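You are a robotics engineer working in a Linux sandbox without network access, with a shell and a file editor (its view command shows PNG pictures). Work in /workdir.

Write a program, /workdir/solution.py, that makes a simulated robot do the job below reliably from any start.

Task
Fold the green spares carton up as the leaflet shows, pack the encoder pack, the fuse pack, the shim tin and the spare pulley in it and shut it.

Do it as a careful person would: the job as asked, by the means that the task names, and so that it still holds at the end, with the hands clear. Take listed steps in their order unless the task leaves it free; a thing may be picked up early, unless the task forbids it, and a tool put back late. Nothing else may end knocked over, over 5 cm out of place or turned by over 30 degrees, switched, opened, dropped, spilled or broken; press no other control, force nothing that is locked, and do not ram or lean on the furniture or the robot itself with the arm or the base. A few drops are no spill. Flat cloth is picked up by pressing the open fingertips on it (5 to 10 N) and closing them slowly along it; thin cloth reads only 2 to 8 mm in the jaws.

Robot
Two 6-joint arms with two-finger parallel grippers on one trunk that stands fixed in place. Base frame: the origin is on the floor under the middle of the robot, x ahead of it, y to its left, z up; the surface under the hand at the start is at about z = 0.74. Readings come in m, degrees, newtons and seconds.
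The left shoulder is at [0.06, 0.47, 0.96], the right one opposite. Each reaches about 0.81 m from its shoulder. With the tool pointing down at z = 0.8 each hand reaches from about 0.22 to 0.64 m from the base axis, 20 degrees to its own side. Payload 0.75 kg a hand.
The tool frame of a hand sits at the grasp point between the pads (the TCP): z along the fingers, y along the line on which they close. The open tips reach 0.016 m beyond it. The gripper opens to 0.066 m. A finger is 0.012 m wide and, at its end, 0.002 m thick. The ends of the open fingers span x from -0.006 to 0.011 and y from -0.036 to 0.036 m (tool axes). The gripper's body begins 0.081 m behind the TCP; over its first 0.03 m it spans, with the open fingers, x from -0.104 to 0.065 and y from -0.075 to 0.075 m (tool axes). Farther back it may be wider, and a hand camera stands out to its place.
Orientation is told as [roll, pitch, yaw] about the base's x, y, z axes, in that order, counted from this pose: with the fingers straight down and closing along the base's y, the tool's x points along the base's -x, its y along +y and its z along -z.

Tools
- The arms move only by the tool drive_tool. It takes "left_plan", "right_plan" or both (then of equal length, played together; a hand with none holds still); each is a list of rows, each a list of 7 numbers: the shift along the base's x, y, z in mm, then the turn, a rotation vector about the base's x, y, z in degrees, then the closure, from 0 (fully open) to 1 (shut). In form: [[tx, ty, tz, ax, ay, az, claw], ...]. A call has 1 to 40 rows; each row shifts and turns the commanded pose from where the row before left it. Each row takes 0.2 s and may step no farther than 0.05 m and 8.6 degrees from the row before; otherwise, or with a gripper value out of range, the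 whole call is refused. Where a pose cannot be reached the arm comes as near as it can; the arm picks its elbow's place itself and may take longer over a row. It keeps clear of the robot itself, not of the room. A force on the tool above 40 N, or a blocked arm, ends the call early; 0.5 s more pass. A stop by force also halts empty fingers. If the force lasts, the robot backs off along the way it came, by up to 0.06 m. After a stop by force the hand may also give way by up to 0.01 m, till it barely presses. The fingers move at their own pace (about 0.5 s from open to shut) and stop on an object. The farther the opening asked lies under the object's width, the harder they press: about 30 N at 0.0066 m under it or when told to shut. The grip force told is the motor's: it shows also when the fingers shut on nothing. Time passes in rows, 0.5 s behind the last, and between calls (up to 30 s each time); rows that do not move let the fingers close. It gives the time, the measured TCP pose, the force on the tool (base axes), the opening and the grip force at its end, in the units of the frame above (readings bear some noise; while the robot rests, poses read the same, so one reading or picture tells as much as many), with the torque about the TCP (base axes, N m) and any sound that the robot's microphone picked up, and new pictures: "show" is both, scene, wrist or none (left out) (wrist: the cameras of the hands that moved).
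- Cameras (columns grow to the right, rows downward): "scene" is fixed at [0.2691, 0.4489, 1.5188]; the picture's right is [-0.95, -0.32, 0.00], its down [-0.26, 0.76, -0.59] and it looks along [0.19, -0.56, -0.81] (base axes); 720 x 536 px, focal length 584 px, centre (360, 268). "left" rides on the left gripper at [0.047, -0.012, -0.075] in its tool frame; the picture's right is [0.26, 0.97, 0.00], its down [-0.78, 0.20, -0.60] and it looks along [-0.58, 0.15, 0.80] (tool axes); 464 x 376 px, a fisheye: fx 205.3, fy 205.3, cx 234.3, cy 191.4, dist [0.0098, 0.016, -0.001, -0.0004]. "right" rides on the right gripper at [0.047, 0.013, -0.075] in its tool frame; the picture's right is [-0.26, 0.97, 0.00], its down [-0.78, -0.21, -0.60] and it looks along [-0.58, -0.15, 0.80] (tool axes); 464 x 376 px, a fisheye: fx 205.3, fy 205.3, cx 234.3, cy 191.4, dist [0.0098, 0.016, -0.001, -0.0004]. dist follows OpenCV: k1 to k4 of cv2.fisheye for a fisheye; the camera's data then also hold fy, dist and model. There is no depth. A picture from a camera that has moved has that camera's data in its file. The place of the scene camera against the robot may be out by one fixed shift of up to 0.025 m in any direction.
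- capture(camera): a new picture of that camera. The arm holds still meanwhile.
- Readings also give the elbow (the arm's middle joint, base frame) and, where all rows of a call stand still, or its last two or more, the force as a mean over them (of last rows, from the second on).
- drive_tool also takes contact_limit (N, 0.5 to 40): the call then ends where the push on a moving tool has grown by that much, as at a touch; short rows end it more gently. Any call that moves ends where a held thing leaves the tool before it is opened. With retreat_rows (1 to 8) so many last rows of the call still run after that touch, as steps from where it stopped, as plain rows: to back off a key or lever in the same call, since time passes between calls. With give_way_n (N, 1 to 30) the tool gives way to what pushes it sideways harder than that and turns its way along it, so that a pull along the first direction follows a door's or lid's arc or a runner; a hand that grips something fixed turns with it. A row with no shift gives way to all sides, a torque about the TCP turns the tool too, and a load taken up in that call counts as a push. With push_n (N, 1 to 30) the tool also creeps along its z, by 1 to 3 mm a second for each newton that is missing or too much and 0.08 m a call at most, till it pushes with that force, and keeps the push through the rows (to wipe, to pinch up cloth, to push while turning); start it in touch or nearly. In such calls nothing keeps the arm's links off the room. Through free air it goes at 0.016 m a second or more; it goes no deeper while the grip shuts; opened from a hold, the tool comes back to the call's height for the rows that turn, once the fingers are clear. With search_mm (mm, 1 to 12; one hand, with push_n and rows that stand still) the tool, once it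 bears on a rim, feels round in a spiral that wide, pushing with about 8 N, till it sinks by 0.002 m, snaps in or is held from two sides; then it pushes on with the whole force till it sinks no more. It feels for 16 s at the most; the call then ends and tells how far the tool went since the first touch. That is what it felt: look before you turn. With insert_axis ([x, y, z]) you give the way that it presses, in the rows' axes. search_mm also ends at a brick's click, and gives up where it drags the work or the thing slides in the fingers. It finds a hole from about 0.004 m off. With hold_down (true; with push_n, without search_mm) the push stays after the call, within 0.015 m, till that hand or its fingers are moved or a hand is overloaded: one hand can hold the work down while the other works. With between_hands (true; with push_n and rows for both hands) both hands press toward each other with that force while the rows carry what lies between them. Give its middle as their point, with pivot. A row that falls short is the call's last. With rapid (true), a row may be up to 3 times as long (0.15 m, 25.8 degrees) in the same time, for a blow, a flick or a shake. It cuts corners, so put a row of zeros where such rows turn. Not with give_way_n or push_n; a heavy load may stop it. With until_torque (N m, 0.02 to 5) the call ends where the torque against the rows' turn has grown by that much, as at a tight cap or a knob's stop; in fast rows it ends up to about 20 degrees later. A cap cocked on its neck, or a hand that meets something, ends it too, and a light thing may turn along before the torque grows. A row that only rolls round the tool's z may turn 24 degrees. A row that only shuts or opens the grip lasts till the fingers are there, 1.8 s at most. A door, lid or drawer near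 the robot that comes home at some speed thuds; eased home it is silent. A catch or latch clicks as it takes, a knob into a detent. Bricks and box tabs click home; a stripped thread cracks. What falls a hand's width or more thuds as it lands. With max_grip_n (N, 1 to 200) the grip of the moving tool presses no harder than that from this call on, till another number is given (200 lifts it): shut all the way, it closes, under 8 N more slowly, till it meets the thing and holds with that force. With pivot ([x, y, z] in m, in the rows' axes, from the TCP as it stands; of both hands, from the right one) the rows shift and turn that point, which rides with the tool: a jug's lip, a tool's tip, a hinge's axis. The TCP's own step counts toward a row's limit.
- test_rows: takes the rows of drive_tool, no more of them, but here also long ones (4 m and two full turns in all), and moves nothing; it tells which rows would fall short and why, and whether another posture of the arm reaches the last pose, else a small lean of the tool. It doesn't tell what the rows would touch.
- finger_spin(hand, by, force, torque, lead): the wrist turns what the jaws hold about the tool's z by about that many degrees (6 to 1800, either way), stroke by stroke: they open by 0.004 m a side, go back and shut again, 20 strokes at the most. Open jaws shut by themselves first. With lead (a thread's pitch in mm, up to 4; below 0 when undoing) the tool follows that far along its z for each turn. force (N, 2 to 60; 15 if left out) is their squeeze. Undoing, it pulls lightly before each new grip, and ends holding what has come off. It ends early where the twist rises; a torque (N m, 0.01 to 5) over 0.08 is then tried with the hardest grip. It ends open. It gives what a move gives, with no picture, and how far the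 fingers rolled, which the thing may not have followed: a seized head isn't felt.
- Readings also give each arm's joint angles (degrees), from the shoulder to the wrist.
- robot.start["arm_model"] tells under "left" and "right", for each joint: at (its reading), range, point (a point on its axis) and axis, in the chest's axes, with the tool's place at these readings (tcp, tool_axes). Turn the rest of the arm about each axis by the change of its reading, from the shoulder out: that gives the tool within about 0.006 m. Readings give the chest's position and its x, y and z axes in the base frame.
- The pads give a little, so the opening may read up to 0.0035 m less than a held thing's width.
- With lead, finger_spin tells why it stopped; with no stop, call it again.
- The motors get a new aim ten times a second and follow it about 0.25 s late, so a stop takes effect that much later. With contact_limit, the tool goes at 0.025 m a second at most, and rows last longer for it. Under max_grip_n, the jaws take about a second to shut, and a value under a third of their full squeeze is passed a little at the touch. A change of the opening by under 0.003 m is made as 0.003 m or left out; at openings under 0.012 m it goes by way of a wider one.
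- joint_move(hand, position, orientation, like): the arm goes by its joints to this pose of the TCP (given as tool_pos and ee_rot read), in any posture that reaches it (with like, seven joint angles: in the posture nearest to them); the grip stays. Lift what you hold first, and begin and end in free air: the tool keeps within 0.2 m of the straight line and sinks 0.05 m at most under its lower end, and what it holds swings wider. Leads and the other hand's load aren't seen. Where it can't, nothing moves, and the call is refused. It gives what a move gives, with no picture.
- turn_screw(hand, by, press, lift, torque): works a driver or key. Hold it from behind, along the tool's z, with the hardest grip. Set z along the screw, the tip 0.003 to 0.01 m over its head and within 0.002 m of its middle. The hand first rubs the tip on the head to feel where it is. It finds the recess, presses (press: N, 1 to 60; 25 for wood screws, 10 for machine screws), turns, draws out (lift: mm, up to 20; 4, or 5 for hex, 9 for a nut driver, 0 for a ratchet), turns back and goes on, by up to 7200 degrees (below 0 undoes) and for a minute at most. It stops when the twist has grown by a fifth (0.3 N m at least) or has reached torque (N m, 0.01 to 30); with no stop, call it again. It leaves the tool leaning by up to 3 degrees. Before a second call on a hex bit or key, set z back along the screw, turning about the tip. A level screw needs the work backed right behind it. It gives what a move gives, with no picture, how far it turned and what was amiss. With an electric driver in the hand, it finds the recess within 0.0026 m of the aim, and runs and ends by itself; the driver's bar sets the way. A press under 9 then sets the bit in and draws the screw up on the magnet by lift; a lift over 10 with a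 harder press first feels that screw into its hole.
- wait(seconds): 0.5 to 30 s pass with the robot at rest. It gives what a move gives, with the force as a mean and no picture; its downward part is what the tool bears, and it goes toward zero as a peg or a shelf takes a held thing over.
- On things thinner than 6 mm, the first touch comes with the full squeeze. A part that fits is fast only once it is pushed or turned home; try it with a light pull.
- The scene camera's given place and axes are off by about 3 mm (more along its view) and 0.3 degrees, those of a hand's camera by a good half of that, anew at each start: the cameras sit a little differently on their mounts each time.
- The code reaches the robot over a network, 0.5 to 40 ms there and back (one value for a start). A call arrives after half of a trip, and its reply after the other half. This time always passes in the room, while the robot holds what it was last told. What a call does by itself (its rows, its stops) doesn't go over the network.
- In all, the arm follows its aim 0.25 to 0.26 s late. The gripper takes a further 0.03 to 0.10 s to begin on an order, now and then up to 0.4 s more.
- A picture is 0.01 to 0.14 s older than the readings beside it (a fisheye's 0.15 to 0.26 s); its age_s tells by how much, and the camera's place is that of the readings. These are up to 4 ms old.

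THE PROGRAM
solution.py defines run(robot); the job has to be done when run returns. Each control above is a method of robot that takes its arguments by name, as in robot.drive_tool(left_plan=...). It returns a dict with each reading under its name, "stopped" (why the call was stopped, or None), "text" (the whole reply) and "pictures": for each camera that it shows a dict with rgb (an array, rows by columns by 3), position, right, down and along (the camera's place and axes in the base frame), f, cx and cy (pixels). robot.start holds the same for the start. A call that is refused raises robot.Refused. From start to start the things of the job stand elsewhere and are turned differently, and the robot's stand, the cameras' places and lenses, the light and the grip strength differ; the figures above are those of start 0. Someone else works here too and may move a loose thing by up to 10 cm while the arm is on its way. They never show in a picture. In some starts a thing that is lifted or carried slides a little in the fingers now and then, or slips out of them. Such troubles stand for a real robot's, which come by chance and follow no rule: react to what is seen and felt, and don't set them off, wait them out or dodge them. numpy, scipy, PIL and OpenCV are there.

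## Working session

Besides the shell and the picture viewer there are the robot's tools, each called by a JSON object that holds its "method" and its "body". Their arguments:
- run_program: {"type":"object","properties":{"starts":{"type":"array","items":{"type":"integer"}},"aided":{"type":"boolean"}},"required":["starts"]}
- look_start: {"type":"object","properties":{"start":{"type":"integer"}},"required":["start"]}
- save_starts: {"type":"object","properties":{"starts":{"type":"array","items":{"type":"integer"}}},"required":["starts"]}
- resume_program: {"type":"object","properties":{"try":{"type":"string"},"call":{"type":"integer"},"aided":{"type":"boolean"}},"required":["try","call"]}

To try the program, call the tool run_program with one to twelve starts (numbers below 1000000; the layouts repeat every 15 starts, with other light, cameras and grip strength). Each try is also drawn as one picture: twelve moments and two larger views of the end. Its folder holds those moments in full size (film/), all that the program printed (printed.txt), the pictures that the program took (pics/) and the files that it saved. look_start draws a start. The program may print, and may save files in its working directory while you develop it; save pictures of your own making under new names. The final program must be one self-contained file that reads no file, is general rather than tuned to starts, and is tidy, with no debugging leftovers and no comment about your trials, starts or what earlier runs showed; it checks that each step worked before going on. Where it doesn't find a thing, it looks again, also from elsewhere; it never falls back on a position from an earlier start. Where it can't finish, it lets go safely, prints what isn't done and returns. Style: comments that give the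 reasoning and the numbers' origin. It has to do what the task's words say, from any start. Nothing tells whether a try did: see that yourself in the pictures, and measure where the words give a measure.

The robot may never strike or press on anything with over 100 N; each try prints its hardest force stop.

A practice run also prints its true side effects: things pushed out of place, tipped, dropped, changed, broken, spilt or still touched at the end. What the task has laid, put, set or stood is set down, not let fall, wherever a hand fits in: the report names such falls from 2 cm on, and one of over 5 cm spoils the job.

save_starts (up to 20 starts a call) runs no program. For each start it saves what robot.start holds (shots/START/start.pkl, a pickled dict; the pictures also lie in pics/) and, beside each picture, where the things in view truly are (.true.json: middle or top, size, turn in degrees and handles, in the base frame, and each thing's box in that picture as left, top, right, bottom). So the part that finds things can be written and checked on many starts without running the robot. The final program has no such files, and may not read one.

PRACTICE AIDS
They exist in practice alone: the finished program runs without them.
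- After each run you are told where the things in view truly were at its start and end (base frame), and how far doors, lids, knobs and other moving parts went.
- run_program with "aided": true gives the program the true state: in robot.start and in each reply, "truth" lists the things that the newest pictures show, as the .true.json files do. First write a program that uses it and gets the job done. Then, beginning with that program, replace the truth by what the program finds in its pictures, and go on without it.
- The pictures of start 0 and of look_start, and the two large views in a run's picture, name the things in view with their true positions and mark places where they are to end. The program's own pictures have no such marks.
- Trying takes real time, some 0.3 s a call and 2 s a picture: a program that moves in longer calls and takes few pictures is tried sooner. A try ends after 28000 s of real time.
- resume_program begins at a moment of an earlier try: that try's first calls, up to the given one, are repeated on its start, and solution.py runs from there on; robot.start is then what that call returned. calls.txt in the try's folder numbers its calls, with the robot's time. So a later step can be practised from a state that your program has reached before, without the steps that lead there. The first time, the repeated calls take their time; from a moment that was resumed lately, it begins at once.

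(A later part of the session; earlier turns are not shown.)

```bash
cd /workdir; cat src/e_table.py
```

```text
# ---------------------------------------------------------------- laying the table out

# Places for the left fingertips to look down from (x, y, lean away from the robot). From the
# first the two cameras see all but what the fingers hide; the others look behind them.
LOOKOUTS = [(350, 190, 0), (470, 110, 10), (330, 290, 0), (480, 250, 15), (280, 110, 0)]
LOOKOUT_HEIGHT = 240  # over the tallest thing on the table, the 210 mm roller


def anchor(carton, views):
    """A view only tells where the carton is from that hand, whose yaw may be 4 degrees out. The
    line between the two hands is known better, so all is moved to where they need least fixing."""
    k = [0, 1, 5]
    levers = [np.array([[1, 0, -y], [0, 1, x], [0, 0, 1]])
              for x, y in (np.radians(view.tcp[:2] - carton.pose[:2]) for view in views)]
    by = np.linalg.lstsq(np.vstack([A / view.trust[k, None] for A, view in zip(levers, views)]),
                         np.concatenate([((view.guess - view.fix) / view.trust)[k] for view in views]), rcond=None)[0]
    carton.pose += by
    for A, view in zip(levers, views):
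        view.fix[k] += A @ by


def survey(bot, wanted=(), unsure=()):
    """Looks down with both hands till the carton and the wanted items have been seen."""
    missing, carton = set(wanted), None
    for x, y, lean in LOOKOUTS:
        bot.use(1)
        for arm in bot.arms:
            arm.tip = BETWEEN
        bot.glide(*([To((*arm.at[:2], max(arm.at[2], LOOKOUT_HEIGHT - 60))),
                     To((x, y * arm.side, LOOKOUT_HEIGHT), ry(-lean), OPEN)] for arm in bot.arms))
        views = [bot.view(arm) for arm in bot.arms]
        for arm, view in zip(bot.arms, views):
            if not arm.mount.any():
                arm.mount = mount_error(view, arm.pose[1], arm.opening)
                view.mount = arm.pose[1] @ arm.mount
        guess = (carton or bot.carton or Carton((400, 0, 0))).copy()
        if carton is None:
            search(guess, views, (120, 120, 42) if bot.carton and (x, y, lean) == LOOKOUTS[0] else (144, 204, 90))
        shown = []
        for view in views:
            found = locate(carton or guess, view, (3, 3, 1) if carton else (30, 30, 10), unsure)
            if found is None:
                view.fix = view.guess
            else:
                carton = bot.carton = found
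                shown.append(view)
        if len(shown) == 2:
            anchor(carton, shown)
        for arm, view in zip(bot.arms, views):
            arm.fix = view.fix
            missing -= set(bot.table.take_in(view, arm.side))
        if carton and not missing:
            return
    raise Trouble('not found: ' + ', '.join(sorted(missing) + ['the carton'] * (carton is None)))


# Where the carton is folded (x, y, yaw), and the room that it and the hands need there: toward the
# robot, away from it, to the right and to the left. Both arms reach all of its front there.
TO_FOLD = (395, 0, 0), 145, 215, 185, 185


# Outermost points of a hand's body in tool axes: the rail's ends and both cameras.
BODY = np.array([(x, y, -78) for x in (-15, 25) for y in (-75, 75)]
                + [(x, y, z) for x, z in ((66, -72), (66, -105), (-105, -90), (-105, -140)) for y in (-28, 28)])


def within_reach(arm, at, R):
    """Whether a hand can stand there, 25 mm short of its full reach, with its body over the
    trays and clear of the robot's platform (x < 172, up to 90 mm over the table)."""
    p, tool = arm.as_read(V(*at), R)
    q = inverse(arm.shoulder, p, tool, V(-50 * arm.side, 20, 80, 0, 80, 0))
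    body = p + BODY @ tool.T - TABLE * UP
    return (in_range(q) and 40 < q[2] < 165 and q[1] < 62 and 15 < q[4] and abs(q[5]) < 160
            and body[:, 2].min() > 35 and np.all((body[:, 0] > 185) | (body[:, 2] > 102)))


Grasp = namedtuple('Grasp', 'arm name yaw lean width')
GRASP_HEIGHT = 5  # of the fingertips over an item's foot
CARRIED = GRASP_HEIGHT + 40  # over the trays' rims
ITEM_GRIP = 8     # N: many times an item's weight, and light on the card packs
PACKING_LEAN = -12  # keeps the hand's cameras off the open lid


def choose_grasp(bot, name, to_pack):
    """The most upright grasp that has room for the fingers, across the narrow side if it can be.
    To go in the carton it has to be across that side and at the packing lean, or it is None."""
    pose, (length, width, _) = bot.table.items[name], ITEMS[name]
    room, options = room_round(bot.table.taken(but=name)), []
    for arm in bot.arms:
        for by in range(0, 360, 90 if length > width else 15):
            yaw, span = wrap(pose[2] + by), length if by % 180 else width
            fingers = pose[:2] + np.outer((1, -1), rz(yaw)[:2, 1]) * (span / 2 + 15)
            tight = max(0, 20 - room[cell(fingers)].min())
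            cost = abs(yaw + 20 * arm.side) / 60 + 4 * (span > width) + tight + 6 * (arm.side * pose[1] < 0)
            if abs(yaw) < 150 and (not to_pack or span == width and tight < 10):
                options += [(cost + abs(lean) / 8, Grasp(arm, name, yaw, lean, span))
                            for lean in ([PACKING_LEAN] if to_pack else range(-36, 37, 12))]
    for _, grasp in sorted(options, key=lambda option: option[0]):
        if all(within_reach(grasp.arm, (*pose[:2], z), rz(grasp.yaw) @ ry(grasp.lean)) for z in (GRASP_HEIGHT, 80)):
            return grasp
    if not to_pack:
        raise Trouble(f'the {name} is out of reach')
    return None


def over(xy, z, yaw, lean, width=None):
    """Fingers that lean reach a little past the item's middle, so that their pads lie on it."""
    return To(V(*xy[:2], z) - rz(yaw)[:, 0] * 7 * sind(lean), rz(yaw) @ ry(lean), width)


def transfer(bot, arm, to, height=110):
    """Brings an empty hand to a place by way of a height that clears the open carton's walls."""
    there = V(*to.at)
    bot.glide(**bot.way(arm, [To((*arm.at[:2], max(arm.at[2], height))),
                              To((*there[:2], max(there[2], height)), to.R, to.width), to]))


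def pick_up(bot, name, to_pack=False):
    """Takes an item in the fingers, looking at it from close by first. Returns the grasp."""
    bot.use(1)
    for _ in range(4):
        pose, grasp = bot.table.items[name], choose_grasp(bot, name, to_pack) or choose_grasp(bot, name, False)
        arm, _, yaw, lean, width = grasp
        arm.tip = BETWEEN
        transfer(bot, arm, over(pose, 60, yaw, lean, OPEN))
        view = bot.view(arm)
        seen = find_item(view, colours(view), name, pose, 140)
        if seen is None:
            survey(bot, [name])
            continue
        turned = wrap(seen[2] - pose[2], 180) if 'pack' in name else 0
        bot.table.items[name] = seen
        if norm(seen[:2] - pose[:2]) < 22 and abs(turned) < 15:
            break
    else:
        raise Trouble(f'the {name} is not where it was seen')
    arm.fix, yaw = view.fix, yaw + turned
    bot.glide(**bot.way(arm, [over(seen, 27, yaw, lean, min(OPEN, width + 22))]), within=2)
    bot.move(**bot.way(arm, [over(seen, GRASP_HEIGHT, yaw, lean)]), step=8, rest=1)
    if arm.at[2] > GRASP_HEIGHT + 7:
        raise Trouble(f'the fingers do not get down beside the {name}')
    bot.move(**bot.way(arm, [To(width=0)]), rest=4, max_grip_n=ITEM_GRIP)
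    arm.load = grasp._replace(yaw=yaw)
    check_held(arm.load)
    return arm.load


def is_held(grasp):
    return grasp.width - 6 < grasp.arm.opening < grasp.width + 4  # the pads give by up to 3.5 mm


def check_held(grasp):
    if not is_held(grasp):
        raise Trouble(f'the {grasp.name} is not in the fingers')


def set_down(bot, grasp, xy, yaw, floor, gap):
    """Lowers the held item on to a surface and lets go by `gap` only when it stands there."""
    arm = grasp.arm
    bot.glide(**bot.way(arm, [over(xy, floor + GRASP_HEIGHT + 24, yaw, grasp.lean)]), within=2, step=15)
    check_held(grasp)
    down = over(xy, floor + GRASP_HEIGHT - 1, yaw, grasp.lean)
    down.force = -2 * UP
    bot.move(**bot.way(arm, [down]), step=6, rest=2)
    if arm.at[2] > down.at[2] + 10:
        raise Trouble(f'the {grasp.name} does not get down')
    bot.move(**bot.way(arm, [To(width=min(OPEN, arm.opening + gap))]), rest=2, max_grip_n=200)
    arm.load = None
    bot.move(**bot.way(arm, [To(arm.at + 25 * arm.as_true(*arm.goal)[1][:, 2])]), step=10)


def kept_clear(bot):
    """The lane that the hands work in and all that the blank sweeps on its way there."""
    taken = (abs(MAP[..., 1] - bot.place[1]) < 200).astype('u1')
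    for share in np.linspace(0, 1, 8):
        pose = bot.carton.pose + share * (bot.place - bot.carton.pose)
        for panel in PANELS.values():
            paint(taken, pose[:2] + np.array(panel.outline) @ rz(pose[2])[:2, :2].T)
    return taken


def in_the_way(bot, name):
    return room_round(kept_clear(bot))[cell(bot.table.items[name])] < 35


def lay_aside(bot, grasp):
    """Puts the held item on the nearest free spot from which it can be packed, square to the robot."""
    arm, name, pose = grasp.arm, grasp.name, bot.table.items[grasp.name]
    lane, room = room_round(kept_clear(bot)), room_round(bot.table.taken(but=name) | (1 - bot.table.seen))
    x, y = MAP[::6, ::6, 0], MAP[::6, ::6, 1]
    cost = norm(MAP[::6, ::6] - pose[:2]) + 20 * np.maximum(0, 65 - room[::6, ::6])
    inward, headroom = arm.shoulder[:2] - MAP[::6, ::6], room_round(bot.table.tall())
    forearm = MAP[::6, ::6] + 130 * inward / norm(inward)[..., None]  # so far it is under the roller's top
    cost += 20 * np.maximum(0, np.maximum(120 - headroom[::6, ::6], 80 - headroom[cell(forearm)]))
    cost[(lane[::6, ::6] < 48) | (x < bot.table.edge() + 50) | (y * arm.side < 0) | (abs(y) > 360)] = np.inf
    square_on = 0 if grasp.width == ITEMS[name][1] else 90
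    yaw = grasp.yaw - wrap(grasp.yaw - square_on, 180) if 'pack' in name else grasp.yaw
    spots = MAP[::6, ::6].reshape(-1, 2)[np.argsort(cost, None)[:np.isfinite(cost).sum()]]
    spot, yaw = next(((s, w) for s in spots for w in (yaw, grasp.yaw)
                      if within_reach(arm, (*s, GRASP_HEIGHT), rz(w) @ ry(grasp.lean))
                      and all(within_reach(arm, (s[0] + off, s[1], z), ry(PACKING_LEAN))
                              for off in (-8, 20) for z in (GRASP_HEIGHT, 80))),
                     (pose[:2], grasp.yaw))
    bot.glide(**bot.way(arm, [over(pose, CARRIED, grasp.yaw, grasp.lean), over(spot, CARRIED, yaw, grasp.lean)]), step=22)
    set_down(bot, grasp, spot, yaw, 0, 18)
    bot.table.items[name] = V(*spot, pose[2] + yaw - grasp.yaw)
    if in_the_way(bot, name):
        raise Trouble(f'there is no free spot for the {name}')


def make_room(bot):
    """Lays aside the items that lie where the carton is to be folded. Someone may move one
    meanwhile, so it ends with a look that finds none there."""
    for _ in range(4):
        survey(bot, ITEMS)
        if bot.place is None:
            bot.place = bot.table.station(*TO_FOLD)
        names = [name for name in ITEMS if in_the_way(bot, name)]
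        if not names:
            return
        for name in names:
            lay_aside(bot, pick_up(bot, name))
    raise Trouble('the items do not stay aside')


# ---------------------------------------------------------------- holding the carton

SLANT = rx(-45)             # near hand: the lower finger can slide under a flap
PRESS = rx(30) @ rz(-90)    # far hand: both fingertips down, the body out of the way


def press_down(bot, at, force, width=None, R=None):
    """Sets the far fingertips on card that lies on the table, wherever they meet it."""
    arm = bot.far
    bot.glide(far=[To(V(*at) + 9 * UP, R, width)], within=2.5)
    bot.move(far=[To(at, force=-6 * UP)], step=5, rest=1)
    for _ in range(3):
        here = arm.at
        arm.settle()
        bot.move(far=[To(force=-force * UP)], rest=1)
        if here[2] - arm.at[2] < 2:
            break
    if abs(arm.at[2] - at[2]) > 9:
        raise Trouble('the holding fingers do not rest on the card')
    bot.holder = Holder(arm, force, force / 2)


def hold(bot, u, v, force=14, look=True, yaw=0, width=OPEN):
    """The far hand presses the carton on the table. While the carton lies tilted on a finger
    it cannot be measured, and the hand's last fix for this attitude is used."""
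    arm = bot.far
    arm.tip = BETWEEN
    way = [To((u, v - 10, 90), rz(yaw) @ PRESS, OPEN), To((u, v, 35 if width == OPEN else 55))]
    if look:
        bot.approach(arm, way)
        arm.hold_fix = arm.fix
    else:
        arm.fix = arm.hold_fix
        bot.glide(far=way)
    bot.move(far=[To(width=width)])
    press_down(bot, (u, v, CARD), force)


def let_go(bot, height=90):
    """The holder takes its force off before it rises, so that it doesn't drag the carton."""
    if bot.holder:
        bot.holder, here = None, bot.far.at
        bot.far.settle()
        bot.move(far=[To(here)] + [To(width=30), To(), To()] * (bot.far.width == 0) + [To(here + 9 * UP)], step=3)
        bot.glide(far=[To(V(*here[:2], height) - V(0, 10, 0))])


def park(bot, arm):
    """The way up and out to an arm's own side of the place, clear of the open lid."""
    f, arm.tip = arm.frame, BETWEEN
    there = f.axes.T @ (V(bot.place[0], bot.place[1] + arm.side * 200, TABLE + 150) - f.origin)
    return [To((*arm.at[:2], max(arm.at[2], 110))), To(there, f.axes.T @ rx(-30 * arm.side) @ f.mirror, OPEN)]


def work_from(bot, side):
    """Makes the hand on that side the near one, with both hands out of each other's way."""
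    let_go(bot)
    bot.use(side, on_carton=True)
    bot.glide(park(bot, bot.near), park(bot, bot.far))


def slide(bot, pose):
    """Slides the flat blank to a pose; fingertips grip the card better than the table does. It
    takes both hands, for it pivots under one."""
    for side in (1, -1):
        bot.use(side, on_carton=True)
        hold(bot, 0, -85, 9, yaw=10 - side * bot.carton.pose[2] / 2)  # the wrist is near the end of its roll
    arms, old, new = (bot.near, bot.far), bot.near.frame, Frame(pose, bot.side)
    R = old.axes.T @ new.axes
    ends = [To(old.axes.T @ (new.origin - old.origin) + R @ arm.at, R @ arm.as_true(*arm.goal)[1]) for arm in arms]
    for arm, end in zip(arms, ends):
        end.force = 3 * (end.at - arm.at) / max(norm(end.at - arm.at), 10) - 9 * UP
    for _ in range(3):
        bot.move(*([end] for end in ends), step=10, swing=3, rest=1)
        short = [(end.at - arm.at) * [1, 1, 0] for arm, end in zip(arms, ends)]
        if norm(short).max() < 4:
            break
        for arm, end, gap in zip(arms, ends, short):
            end.force[:2] = np.clip(end.force + 0.7 * arm.spring() @ gap, -8, 8)[:2]
    bot.carton.pose, bot.holder = pose.copy(), None
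    bot.use(bot.side, on_carton=True)
    bot.move(*([To(arm.at), To(arm.at + 12 * UP)] for arm in arms), step=4)
    bot.glide(*([To(arm.at + 60 * UP)] for arm in arms))
    bot.look(bot.far)


def lay_out(bot):
    for _ in range(4):
        if norm(bot.carton.pose[:2] - bot.place[:2]) < 12 and abs(bot.carton.pose[2]) < 3:
            return
        work_from(bot, 1)
        slide(bot, bot.place)
    raise Trouble('the blank does not slide into place')
```

```bash
cd /workdir; cat src/f_front.py src/g_back.py
```

```text
# ---------------------------------------------------------------- folding: sides and front

# Card springs back: a crease keeps some 0.6 of the angle it was held at, and takes about ten
# seconds to get there. So each is folded past its right angle, as far as it goes, and held.
DWELL = 9
# A slanted fingertip meets the table at a height of 3 +- 2 mm, and jams if it is pushed along it.
SKIM = 6


def check_fold(bot, name, expected, least):
    bot.carton.angles[name] = expected
    bot.look(bot.near, unsure={name: (0, expected + 20)})
    if bot.carton.angles[name] < least:
        raise Trouble(f'the {name} stands at {bot.carton.angles[name]:.0f} degrees only')


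# A finger's edges, from the middle of its tip's inner edge, for a hand that points down.
FINGER = np.array([(x, y, z) for z in np.arange(0, 70, 2.) for x in (-5 - 0.206 * z, 0, 5 + 0.305 * z)
                   for y in (0.07 * z, 2 + min(0.412 * z, 30))])


def touch(name, angles, u, v, R, fingers=(1,)):
    """Where a fingertip is when the finger (1 the near one, -1 the other) just touches a panel's
    outer face, the tip being over the point (u, v) of the flat blank; and the way to push."""
    Q, t = placed(angles)[name]
    points = np.vstack([FINGER * [1, side, 1] for side in fingers]) @ R.T @ Q + [u, v, 0]
    flat = [i for i in family(name) if NAMES[i] == name or NAMES[i] not in angles]
    on = np.isin(panel_at(points[:, :2]), flat)
    return Q @ V(u, v, -points[on, 2].max()) + t, Q[:, 2]


def round_u(angle, radius, hinge=91.5):
    """A point on the left side's swing, the way out from its hinge and the way on."""
    out = V(0, cosd(angle), sind(angle))
    return V(0, hinge, CARD / 2) + radius * out, out, np.cross((1, 0, 0), out)


def prise_up(bot):
    """No finger gets under flat card, and friction on a flap's edge is too weak to crease it.
    So the far flap is pinned and the whole blank lifted by its near edge: the long lever creases
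    the far flap, and the near finger ends under the near one."""
    arm = bot.near
    hold(bot, 0, -104)
    arm.tip = LOWER
    bot.approach(arm, [To((0, 150, 80), SLANT, OPEN), To((0, 146, 22))])
    slant_fix = arm.fix
    bot.approach(arm, [To((0, 146, 22), rx(-5))], moved=False)  # upright, the tip keeps the edge
    edge = V(0, 135.3, 0)
    bot.glide([To(edge + (0, 8, 7))], within=2)
    bot.move([To(edge + (0, 8, -1), force=-UP), To(edge + (0, 3, -1), force=-UP)], step=4)
    away = arm.frame.axes.T @ (arm.pose[0] - arm.shoulder) * [1, 1, 0]
    away *= 1.2 / norm(away)  # pushing along the arm, where it is stiff

    def poke(angle):
        at, out, on = round_u(angle, 226.8, -91.5)
        return To(at, force=away - 8 * out + on)

    def lift(angle):
        at, _, on = round_u(angle, 214, -91.5)
        return To(at, force=on)

    bot.move([To(edge, force=away + (0, -8, -3))], step=4, rest=1)
    bot.move([poke(a) for a in (0, 0.5, 1, 2, 3, 5, 8, 12, 16, 20, 24, 28)], step=8)
    bot.wait(4)
    bot.move([poke(a) for a in (24, 20, 16, 12)] + [To(poke(12).at), To(round_u(12, 245, -91.5)[0])], step=12)
    arm.fix = slant_fix
    bot.glide([To((0, 155, 25), SLANT), To((0, 146, 12))], step=15)
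    bot.move([To((0, 141, SKIM)), To((0, 123, SKIM))] + [lift(a) for a in (10, 20, 30, 36, 42)], step=12)
    bot.wait(5)
    bot.move([lift(a) for a in (30, 20, 10)] + [To((0, 123, SKIM))], step=15)
    let_go(bot, 50)
    bot.carton.angles[f'{bot.far.name} side'] = 16
    hold(bot, 0, -15, look=False)


def fold_side(bot):
    arm, name = bot.near, bot.mine('side')
    if bot.carton.angles[name] < 10:
        prise_up(bot)
    else:
        hold(bot, 0, -15)
        arm.tip = LOWER
        bot.approach(arm, [To((0, 150, 80), SLANT, OPEN), To((0, 146, 22))], unsure={name: (0, 105)})
        bot.glide([To((0, 143, 9))], within=2)
        bot.move([To((0, 139, SKIM - 1)), To((0, 125, SKIM))], step=6)

    def push(angle, force=0):
        at, _, on = round_u(angle, 33)
        return To(at, force=force * on)

    bot.move([push(a, 4) for a in np.linspace(15, 110, 7)], step=10, rest=2)
    bot.carton.angles[name] = 110
    bot.look(arm, unsure={name: (80, 130)})
    bot.servo([push(125, 4), push(137, 5), push(145, 7), push(152, 8)], again=1)
    bot.wait(DWELL + 2)
    bot.move([push(a) for a in range(140, 60, -15)] + [To((0, 120, 30))], step=10)
    bot.glide([To((0, 140, 70))])
    ears = [bot.mine('front ear'), bot.mine('back ear')]
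    bot.carton.angles.update({name: 95, ears[0]: -42, ears[1]: -42})  # the base has bent the ears out
    bot.look(arm, unsure={name: (0, 105), ears[0]: (-55, 5), ears[1]: (-55, 5)})
    if bot.carton.angles[name] < 85:
        raise Trouble(f'the {name} has not stayed up')
    # A side that leans in would dig its ear into the base: the inner finger draws it out a little.
    bot.glide([To((0, 130, 60), rx(-12))])
    bot.move([To((0, 130, 16)), To((0, 168, 16), force=(0, 1, 0)), To((0, 150, 16)), To((0, 150, 60))], step=10)
    bot.carton.angles[name] -= 12


def sweep_ear(bot, name, push, top):
    """`push` gives the hand's place for an angle of the ear, a force and a standoff."""
    def start(up):
        return push(bot.carton.angles[name], back=14, up=up)

    known = bot.carton.angles[name]
    way = [To(start(up).at, start(up).R, max(start(up).width, 40)) for up in (75, 46)]  # shut, it sees little
    bot.approach(bot.near, way, unsure={name: (known - 12, known + 12)})
    bot.glide([start(40)], within=2.5)
    bot.move([start(0)], step=12)
    bot.move([push(a, 1.5) for a in np.arange(bot.carton.angles[name], top - 10, 15)], step=10, swing=8)
    bot.servo([push(top, 1.5)], again=1)
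    bot.wait(DWELL)
    bot.move([push(a) for a in np.arange(top - 15, 80, -15)] + [push(75, back=7)], step=12, swing=8)
    bot.glide([push(75, back=7, up=58)], step=20)


def fold_front_ear(bot):
    """The ear is taken in the fork of the fingers and pushed low down, by a finger that leans
    back and rolls with it. Pushed at its top, it would bend the side with it."""
    hold(bot, 24, -44)
    bot.near.tip = BETWEEN

    def push(angle, force=0, back=0, up=0):
        along, width = V(-cosd(angle), -sind(angle), 0), np.interp(angle, (10, 45), (48, 28))
        R = turn(along * np.clip(angle / 7, 0, 16)) @ rz(min(0.75 * angle, 92))
        angles = {'left side': bot.carton.angles[bot.mine('side')], 'left front ear': angle}
        at, on = touch('left front ear', angles, -99, 103, R)
        return To(at - back * on + up * UP - R[:, 1] * width / 2, R, width, force * on)

    sweep_ear(bot, bot.mine('front ear'), push, 133)
    check_fold(bot, bot.mine('front ear'), 80, 68)


def raise_front_wall(bot):
    """The far hand lifts the carton by its side, for the near finger to get under the front."""
    near, far, R = bot.near, bot.far, rx(-48)
    aside = rz(-18) @ R  # keeps the camera off the robot's platform
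    near.tip, far.tip = LOWER, BETWEEN
    side = bot.carton.angles[f'{far.name} side']

    def pinch(lift, radius=24, width=0):
        tilt = ry(lift / 4.2)  # the carton rocks on its lid's end
        at = V(200, 0, 0) + tilt @ V(-235, -91.5 - radius * cosd(side), 1.5 + radius * sind(side))
        return To(at, tilt @ rx(90 - side + min(lift / 3, 6)), width)

    under = V(-140, 72, SKIM + 2)
    bot.approach(far, [pinch(0, 95, 33), pinch(0, 62, 33)])
    bot.approach(near, [To(under + (0, 30, 90), aside, OPEN), To(under + (0, 28, 22))], moved=False)
    bot.glide([To(under + (0, 26, 8))], [pinch(0, 52, 33)], within=2)
    bot.move(far=[pinch(0, width=33), pinch(0)], step=15, rest=3, max_grip_n=20)
    bot.move(far=[pinch(28)], step=10, rest=1)
    bot.move([To(under + (0, 25, 2)), To(under)], step=10)
    bot.move(far=[pinch(2), pinch(2, width=33)], step=12, rest=2, max_grip_n=200)
    bot.move(far=[pinch(0, 80, 33)], step=15)
    hold(bot, 60, -25, 15, look=False)
    bot.look(near, unsure={'front wall': (0, bot.carton.angles['front wall'] + 27)})

    def push(angle, force=3.5):
        out, on = V(-cosd(angle), 0, sind(angle)), V(sind(angle), 0, cosd(angle))
        return To(V(-61.5 - 12, 72, 1.5 - 12) + 72 * out - 1.5 * on, rz(min(0, (angle - 60) * 0.4)) @ R, force=force * on)

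    bot.move([push(a) for a in (20, 30, 45, 60)], step=10)
    bot.servo([push(a) for a in (75, 86, 88)])  # past 90 it would shut the sides out
    bot.wait(DWELL)
    bot.move([push(a, 0) for a in (80, 65, 50, 42)], step=12)
    bot.glide([To(push(42).at + (0, 40, 25))], step=20)
    check_fold(bot, 'front wall', 52, 40)


def square_sides(bot):
    """A crease rests anywhere in a band of 13 degrees, and the work on ears and front leaves
    the sides at its outer end. The inner wall cannot be rolled over them then. So both hands
    nudge them upright, which also keeps the carton in its place."""
    flip = V(1, -1, 1)

    def both(*way):
        return way, [To(to.at * flip, to.R * np.outer(flip, flip), OPEN, to.force * flip) for to in way]

    def push(angle, force=0, back=0, up=0):
        at, _, on = round_u(angle, 33)
        return To(at - (back + CARD / 2) * on + up * UP, SLANT, OPEN, force * on)

    bot.near.tip, bot.far.tip = LOWER, LOWER * flip
    for arm, way in zip((bot.near, bot.far), both(push(75, back=25, up=60), push(75, back=25, up=10))):
        bot.approach(arm, way, moved=arm is bot.near)
    bot.glide(*both(push(75, back=6)), within=2.5)
    bot.move(*both(push(75), push(88, 1.5), push(98, 3)), step=4, rest=4)
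    bot.move(*both(push(88), push(75, back=8)), step=5)
    bot.glide(*both(push(75, back=20, up=50)))


SPRUNG_BACK = {'front wall': 51, 'wall top': 20, 'inner wall': 30}  # if the tabs do not hold
PINCHED_AT = 56  # v of a tab


def roll_inner_wall(bot):
    """One finger rolls the inner wall over; the other comes down outside the front wall.
    Returns the force that keeps them down."""
    arm, v, R = bot.near, PINCHED_AT, rz(90)
    bot.carton.angles.update({'left side': 89, 'right side': 89})
    hold(bot, 60, -25, 15)
    start = bot.carton.angles['front wall']
    bent = bot.carton.angles['wall top'] + bot.carton.angles['inner wall']  # if it has sprung back out
    rest, arm.tip = start + bent, BETWEEN

    def roll(angle, force=0, drag=0, back=0):
        """`angle` is the sum of the three creases."""
        front = np.interp(angle, (rest, 90 + 1.6 * bent), (start, 90))
        top = min(angle - front, 92)
        at, on = touch('inner wall', {'front wall': front, 'wall top': top, 'inner wall': angle - front - top},
                       -141 - max(0, 90 - angle) / 5, v, R, (-1,))
        width = 24 if angle < 85 else 56  # narrow near the robot's platform
        force = force * min(1, (angle - rest) / 40) * on + drag * np.cross((0, -1, 0), on)
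        return To(at - back * on - (width / 2, 0, 0), R, width, force)

    def sink(u, z, width, force):
        """`u` is the inner finger's. The jaws lag, so it keeps 10 mm from the wall's end as they narrow."""
        return To((u - width / 2, v, z), R, width, (2, 0, -force))

    first = roll(rest, back=7 + bent / 4)
    bot.approach(arm, [To(first.at + (0, 20, 55), R, first.width), To(first.at + (0, 0, 30))])
    bot.glide([first], within=2)
    bot.carton.angles.update(SPRUNG_BACK)
    bot.move([roll(a, 2.5) for a in np.r_[rest, np.arange(rest + 10, 82, 10)]], step=12)
    rolls = (88, 3), (100, 5), (120, 6), (140, 6), (160, 6), (178, 7, 1), (195, 8, 2), (208, 8, 3)
    extra = bot.servo([roll(*r) for r in rolls if r[0] > rest + 5])
    sinks = (-32, 27, 47, 6), (-29, 24, 38, 6), (-26, 19, 37, 6), (-25, 14, 38, 6), (-25, 9, 38, 4), (-27, 6, 36, 3)
    return bot.servo([sink(*s) for s in sinks], extra, (0, 0, 1))


def press_tabs_home(bot):
    """With the wall still pinched, the far hand presses on its top; the tabs click into their
    slots as the pinch opens."""
    near, far = bot.near, bot.far
    let_go(bot)
    bot.carton.angles.update({'left side': 90, 'right side': 90, 'left front ear': 90, 'right front ear': 90,
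                              'front wall': 90, 'wall top': 75, 'inner wall': 105})
    bot.approach(far, [To((-56, -60, 80), rx(20), OPEN)])
    bot.glide(far=[To((-56, -60, 55), width=0)], within=2)
    bot.move(far=[To((-56, -60, 46), force=-f * UP) for f in (4, 4, 12, 20, 26)], step=4, rest=2)
    bot.move([To(width=20)], rest=3)
    here = far.at
    bot.move(far=[To(here), To(here + 10 * UP)], step=5)
    bot.glide([To(near.at + 70 * UP)], [To((-56, -90, 100), width=OPEN)], step=20)
    if not bot.clicked:
        bot.carton.angles.update(SPRUNG_BACK)
        raise Trouble('the tabs have not clicked')


def lock_front(bot):
    arm = bot.near
    if bot.carton.angles['front wall'] < 78:
        bot.clicked = False
        square_sides(bot)
        press = roll_inner_wall(bot)
        foot = To((arm.at[0] - 14, PINCHED_AT, 5), width=0, force=press)
    else:  # after a mishap, with the inner wall jammed on the base or already home
        arm.tip, foot = BETWEEN, To((-58, PINCHED_AT, 6), width=0)
        bot.carton.angles.update({'wall top': 80, 'inner wall': 100})
        bot.approach(arm, [To((-58, PINCHED_AT, 105), rz(90), 40), To((-58, PINCHED_AT, 75))])
        bot.glide([To((-58, PINCHED_AT, 54))], within=2)
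        bot.move([To(foot.at)], step=8)
    bot.pinch(arm, [foot], 'double wall')  # at its foot, the jaws bring the tabs over their slots
    bot.carton.pose[:2] += arm.frame.axes[:2, 0] * (arm.at[0] + 63 - arm.opening / 2)
    bot.use(bot.side, on_carton=True)
    press_tabs_home(bot)
    bot.carton.angles.update({'wall top': 90, 'inner wall': 90})
    check_fold(bot, 'front wall', 90, 82)

# ---------------------------------------------------------------- folding: back and lid

# The lid is too far off to be worked on from the back. So the carton is drawn in for its wings,
# and turned across, its lid to the left arm, for all that hinges the other way. These are its
# poses and the room needed there, as in TO_FOLD. A slanted finger clears a tray 80 mm from its tip.
FOR_WING = {1: ((345, 0, 0), 80, 205, 130, 205), -1: ((345, 0, 0), 80, 205, 205, 130)}
ACROSS = (385, -110, 90), 105, 105, 80, 320
TO_PACK = (345, 0, 0), 80, 100, 130, 130
TO_SHUT = (385, -25, 90), 105, 105, 120, 200
HANGING = rz(-90)  # the hands as they hang, seen from the carton that stands across
FLAPS = dict.fromkeys(('left wing', 'right wing', 'tuck'), 90)
AT_WING = rz(20) @ SLANT  # turned in, the hand stays clear of the trays


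def fold_back_ear(bot):
    """It has to stay nearly square, or the rising back wall jams under it."""
    R = rx(-15)
    hold(bot, -2, -35, width=24)
    bot.near.tip = BETWEEN

    def push(angle, force=0, back=0, up=0):
        at, on = touch('left back ear', {'left side': 90, 'left back ear': angle}, 94, 116, R, (1, -1))
        return To(at - back * on + up * UP, R, 0, force * on)

    sweep_ear(bot, bot.mine('back ear'), push, 159)
    check_fold(bot, bot.mine('back ear'), 92, 86)


def grip_front(bot, v=0, lean=12):
    """The far hand pinches the locked front wall, above anything that lies in the carton."""
    arm, R = bot.far, rx(lean) @ HANGING
    arm.tip = BETWEEN
    tip = V(-58, v, 28 if bot.table.packed or v else 18)
    bot.approach(arm, [To(tip + R[:, 2] * 85, R, 36), To(tip + R[:, 2] * 50)])
    bot.glide(far=[To(tip + R[:, 2] * (54 - tip[2]) / R[2, 2])], within=2)
    bot.pinch(arm, [To(tip), To(width=0)], 'front wall')
    bot.holder = Holder(arm, 4, 12)


def carry(bot, where):
    """Drags the carton to a pose by its front wall, and keeps hold of it."""
    arm, pose = bot.far, bot.table.station(*where)
    grip_front(bot)
    old, new = arm.frame, Frame(pose, bot.side)
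    Q, here, R = old.axes.T @ new.axes, arm.at, arm.as_true(*arm.goal)[1]
    there = old.axes.T @ (new.origin - old.origin) + Q @ here
    bot.carton.pose = pose
    bot.move(far=[To(here + 4 * UP), To(there + 4 * UP, Q @ R), To(there, force=-4 * UP)], step=12, swing=4, rest=2)
    pose[:2] += (old.axes @ (arm.at - there))[:2]
    bot.holder = Holder(arm, 4, 12)
    bot.use(bot.side, on_carton=True)


def bring(bot, where):
    """Carries the carton to a pose unless it is seen to stand there."""
    for _ in range(3):
        off = bot.carton.pose - bot.table.station(*where)
        if norm(off[:2]) < 15 and abs(off[2]) < 7:
            return
        carry(bot, where)
        let_go(bot)
        bot.look(bot.far)
        bot.glide(far=park(bot, bot.far))
    raise Trouble('the carton does not go where it is carried')


def lift_lid(bot, push, top):
    """Bends the back wall's crease, which has the longer lever, and lets it down again."""
    start = bot.carton.angles['back wall']
    bot.move([push(a, 1) for a in np.arange(start + 5, top - 5, 8)], step=12)
    bot.servo([push(top, 1)], again=1)
    bot.wait(DWELL)
    bot.move([push(a, 0) for a in np.linspace(top - 6, top / 2, 8)], step=12)


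def float_lid(bot):
    """Leaves the lid off the table, so that a finger gets under its flaps."""
    near, far, under = bot.near, bot.far, V(175, 108, SKIM + 1)
    carry(bot, FOR_WING[bot.side])
    near.tip, R = LOWER, far.as_true(*far.goal)[1]
    bot.move(far=[To(width=20)], rest=1)  # in the fingers it stands askew
    bot.approach(near, [To(under + (-12, 45, 85), AT_WING, OPEN), To(under + (-10, 40, 20))])
    here = far.at
    bot.glide([To(under + (-10, 32, 6))], within=2)
    bot.move(far=[To(here, width=0), To(), To(), To(here + 20 * UP, ry(-5) @ R)], step=10, rest=1)
    bot.move([To(under + (-8, 24, 1)), To(under)], step=10)
    bot.move(far=[To(here, R, force=-6 * UP)], step=10, rest=1)
    bot.holder = Holder(far, 6, 12)

    def push(angle, force):
        at, on = touch('left wing', {'back wall': angle}, *under[:2], AT_WING)
        return To(V(*at[:2], max(at[2], SKIM)), force=3 * force * on)

    lift_lid(bot, push, 54)
    bot.move([push(14, 0), To(under), To(under + (-10, 35, 6))], step=12)
    let_go(bot)
    bot.glide([To(under + (-10, 40, 20))])
    check_fold(bot, 'back wall', 12, 6)
    bot.glide(far=park(bot, far))


def lower_lid(bot, spot, R, slope):
    """The far hand takes the floating lid down along its arc to a known slope."""
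    arm, width = bot.far, 50
    arm.tip, lead = BETWEEN, abs(R[0, 1]) * width / 2  # the finger that meets the lid first

    def on_slope(angle, up=0):
        Q, t = placed({'back wall': angle})['lid']
        return To(Q @ V(spot[0] + lead, spot[1], CARD) + t + (-lead, 0, up), R, width)

    start = max(slope, bot.carton.angles['back wall'])
    bot.approach(arm, [on_slope(start, 80), on_slope(start, 25)], moved=False)
    bot.move(far=[on_slope(a) for a in np.linspace(start, slope, 3)], step=10)


# A flap of the lid: where the near finger lies under it (u, v), that hand's attitude and opening,
# the force that bends it there and how far; and where, how and how hard the far hand pins the lid.
Flap = namedtuple('Flap', 'name spot R width force top pin pin_R pin_force')
WING_FOLD = Flap('left wing', (162, 111), AT_WING, OPEN, 7, 162, (140, -15), PRESS, 14)
TUCK_FOLD = Flap('tuck', (244, 0), HANGING @ rx(-42), 40, 9, 112, (170, 0), HANGING @ PRESS, 20)


def fold_flap(bot, flap):
    """The near finger goes under a flap while the lid floats, and folds it once the lid is pinned."""
    out, axis = flap.R[:, 2] * [1, 1, 0] / norm(flap.R[:2, 2]), V(*PANELS[flap.name].axis, 0)
    bot.near.tip = BETWEEN + (0, flap.width / 2, 0)

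    def outside(by, z):
        return To(V(*flap.spot, z) + by * out, flap.R, flap.width)

    def push(angle, share=1):
        at, on = touch(flap.name, {flap.name: angle}, *flap.spot, flap.R)
        return To(V(*at[:2], max(at[2], SKIM)), force=share * flap.force * on)

    bot.approach(bot.near, [outside(52, 85), outside(48, 22)])
    lower_lid(bot, flap.pin, flap.pin_R, np.degrees(21 / (flap.spot[0] - 61.5)))  # 21 mm under the flap
    bot.glide([outside(26, 11)], within=2)
    bot.move([outside(16, SKIM + 1), outside(0, SKIM)], step=8)
    if (bot.near.at - outside(0, SKIM).at) @ out > 7:
        raise Trouble(f'the finger does not get under the {flap.name}')
    press_down(bot, (*flap.pin, CARD), flap.pin_force)
    bot.move([push(a) for a in (15, 30, 45, 60)], step=10)
    angles, extra = [60, *range(75, flap.top - 5, 18), flap.top, flap.top], np.zeros(3)
    for before, angle in zip(angles, angles[1:]):  # unturned, the extra force would pull the tip off the edge
        extra = bot.servo([push(angle)], turn(axis * (angle - before)) @ extra)
    bot.wait(DWELL)
    bot.move([push(a, 0) for a in np.linspace(flap.top - 12, flap.top / 2, 6)], step=10)
    bot.glide([To(push(flap.top / 2).at + 110 * flap.R[:, 2] * [0.4, 0.4, 1])], step=20)
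    bot.holder, here = None, bot.far.at
    bot.move(far=[To(here), To(here + (-1, 0, 15)), To(here + (-6, 0, 45))], step=6)
    bot.glide(far=park(bot, bot.far))


def fold_wing(bot):
    """It is left leaning in by some 6 degrees, and will go inside the wall by itself."""
    if bot.carton.angles['back wall'] < 6:
        float_lid(bot)
    bring(bot, FOR_WING[bot.side])
    fold_flap(bot, WING_FOLD)
    bot.glide([To((135, 75, 90), rz(10) @ rx(-18))])
    check_fold(bot, bot.mine('wing'), 97, 90)


def fold_tuck(bot):
    """It is left some 20 degrees short of square: its spring against the front wall is what
    keeps the lid shut."""
    bring(bot, ACROSS)
    fold_flap(bot, TUCK_FOLD)
    bot.glide([To((255, 0, 90), HANGING @ rx(-15), OPEN)])
    check_fold(bot, 'tuck', 68, 55)


def raise_back_wall(bot):
    arm, R = bot.near, HANGING @ SLANT
    grip_front(bot)
    arm.tip = LOWER

    def push(angle, force):
        at, on = touch('lid', dict(FLAPS, **{'back wall': angle}), 203, 0, R)
        return To(V(*at[:2], max(at[2], SKIM)), R, OPEN, 2.5 * force * on)

    def beside(up):
        return To(push(bot.carton.angles['back wall'] - 7, 0).at + (38, 0, up), R, OPEN)

    bot.approach(arm, [beside(85), beside(25)], unsure={'back wall': (0, 60)})
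    bot.move([beside(3), push(bot.carton.angles['back wall'] - 7, 0)], step=10)
    lift_lid(bot, push, 97)
    bot.glide([To(arm.at + (55, 0, 48))], step=20)  # along the fingers, or the upper one catches the tuck
    check_fold(bot, 'back wall', 48, 35)
```

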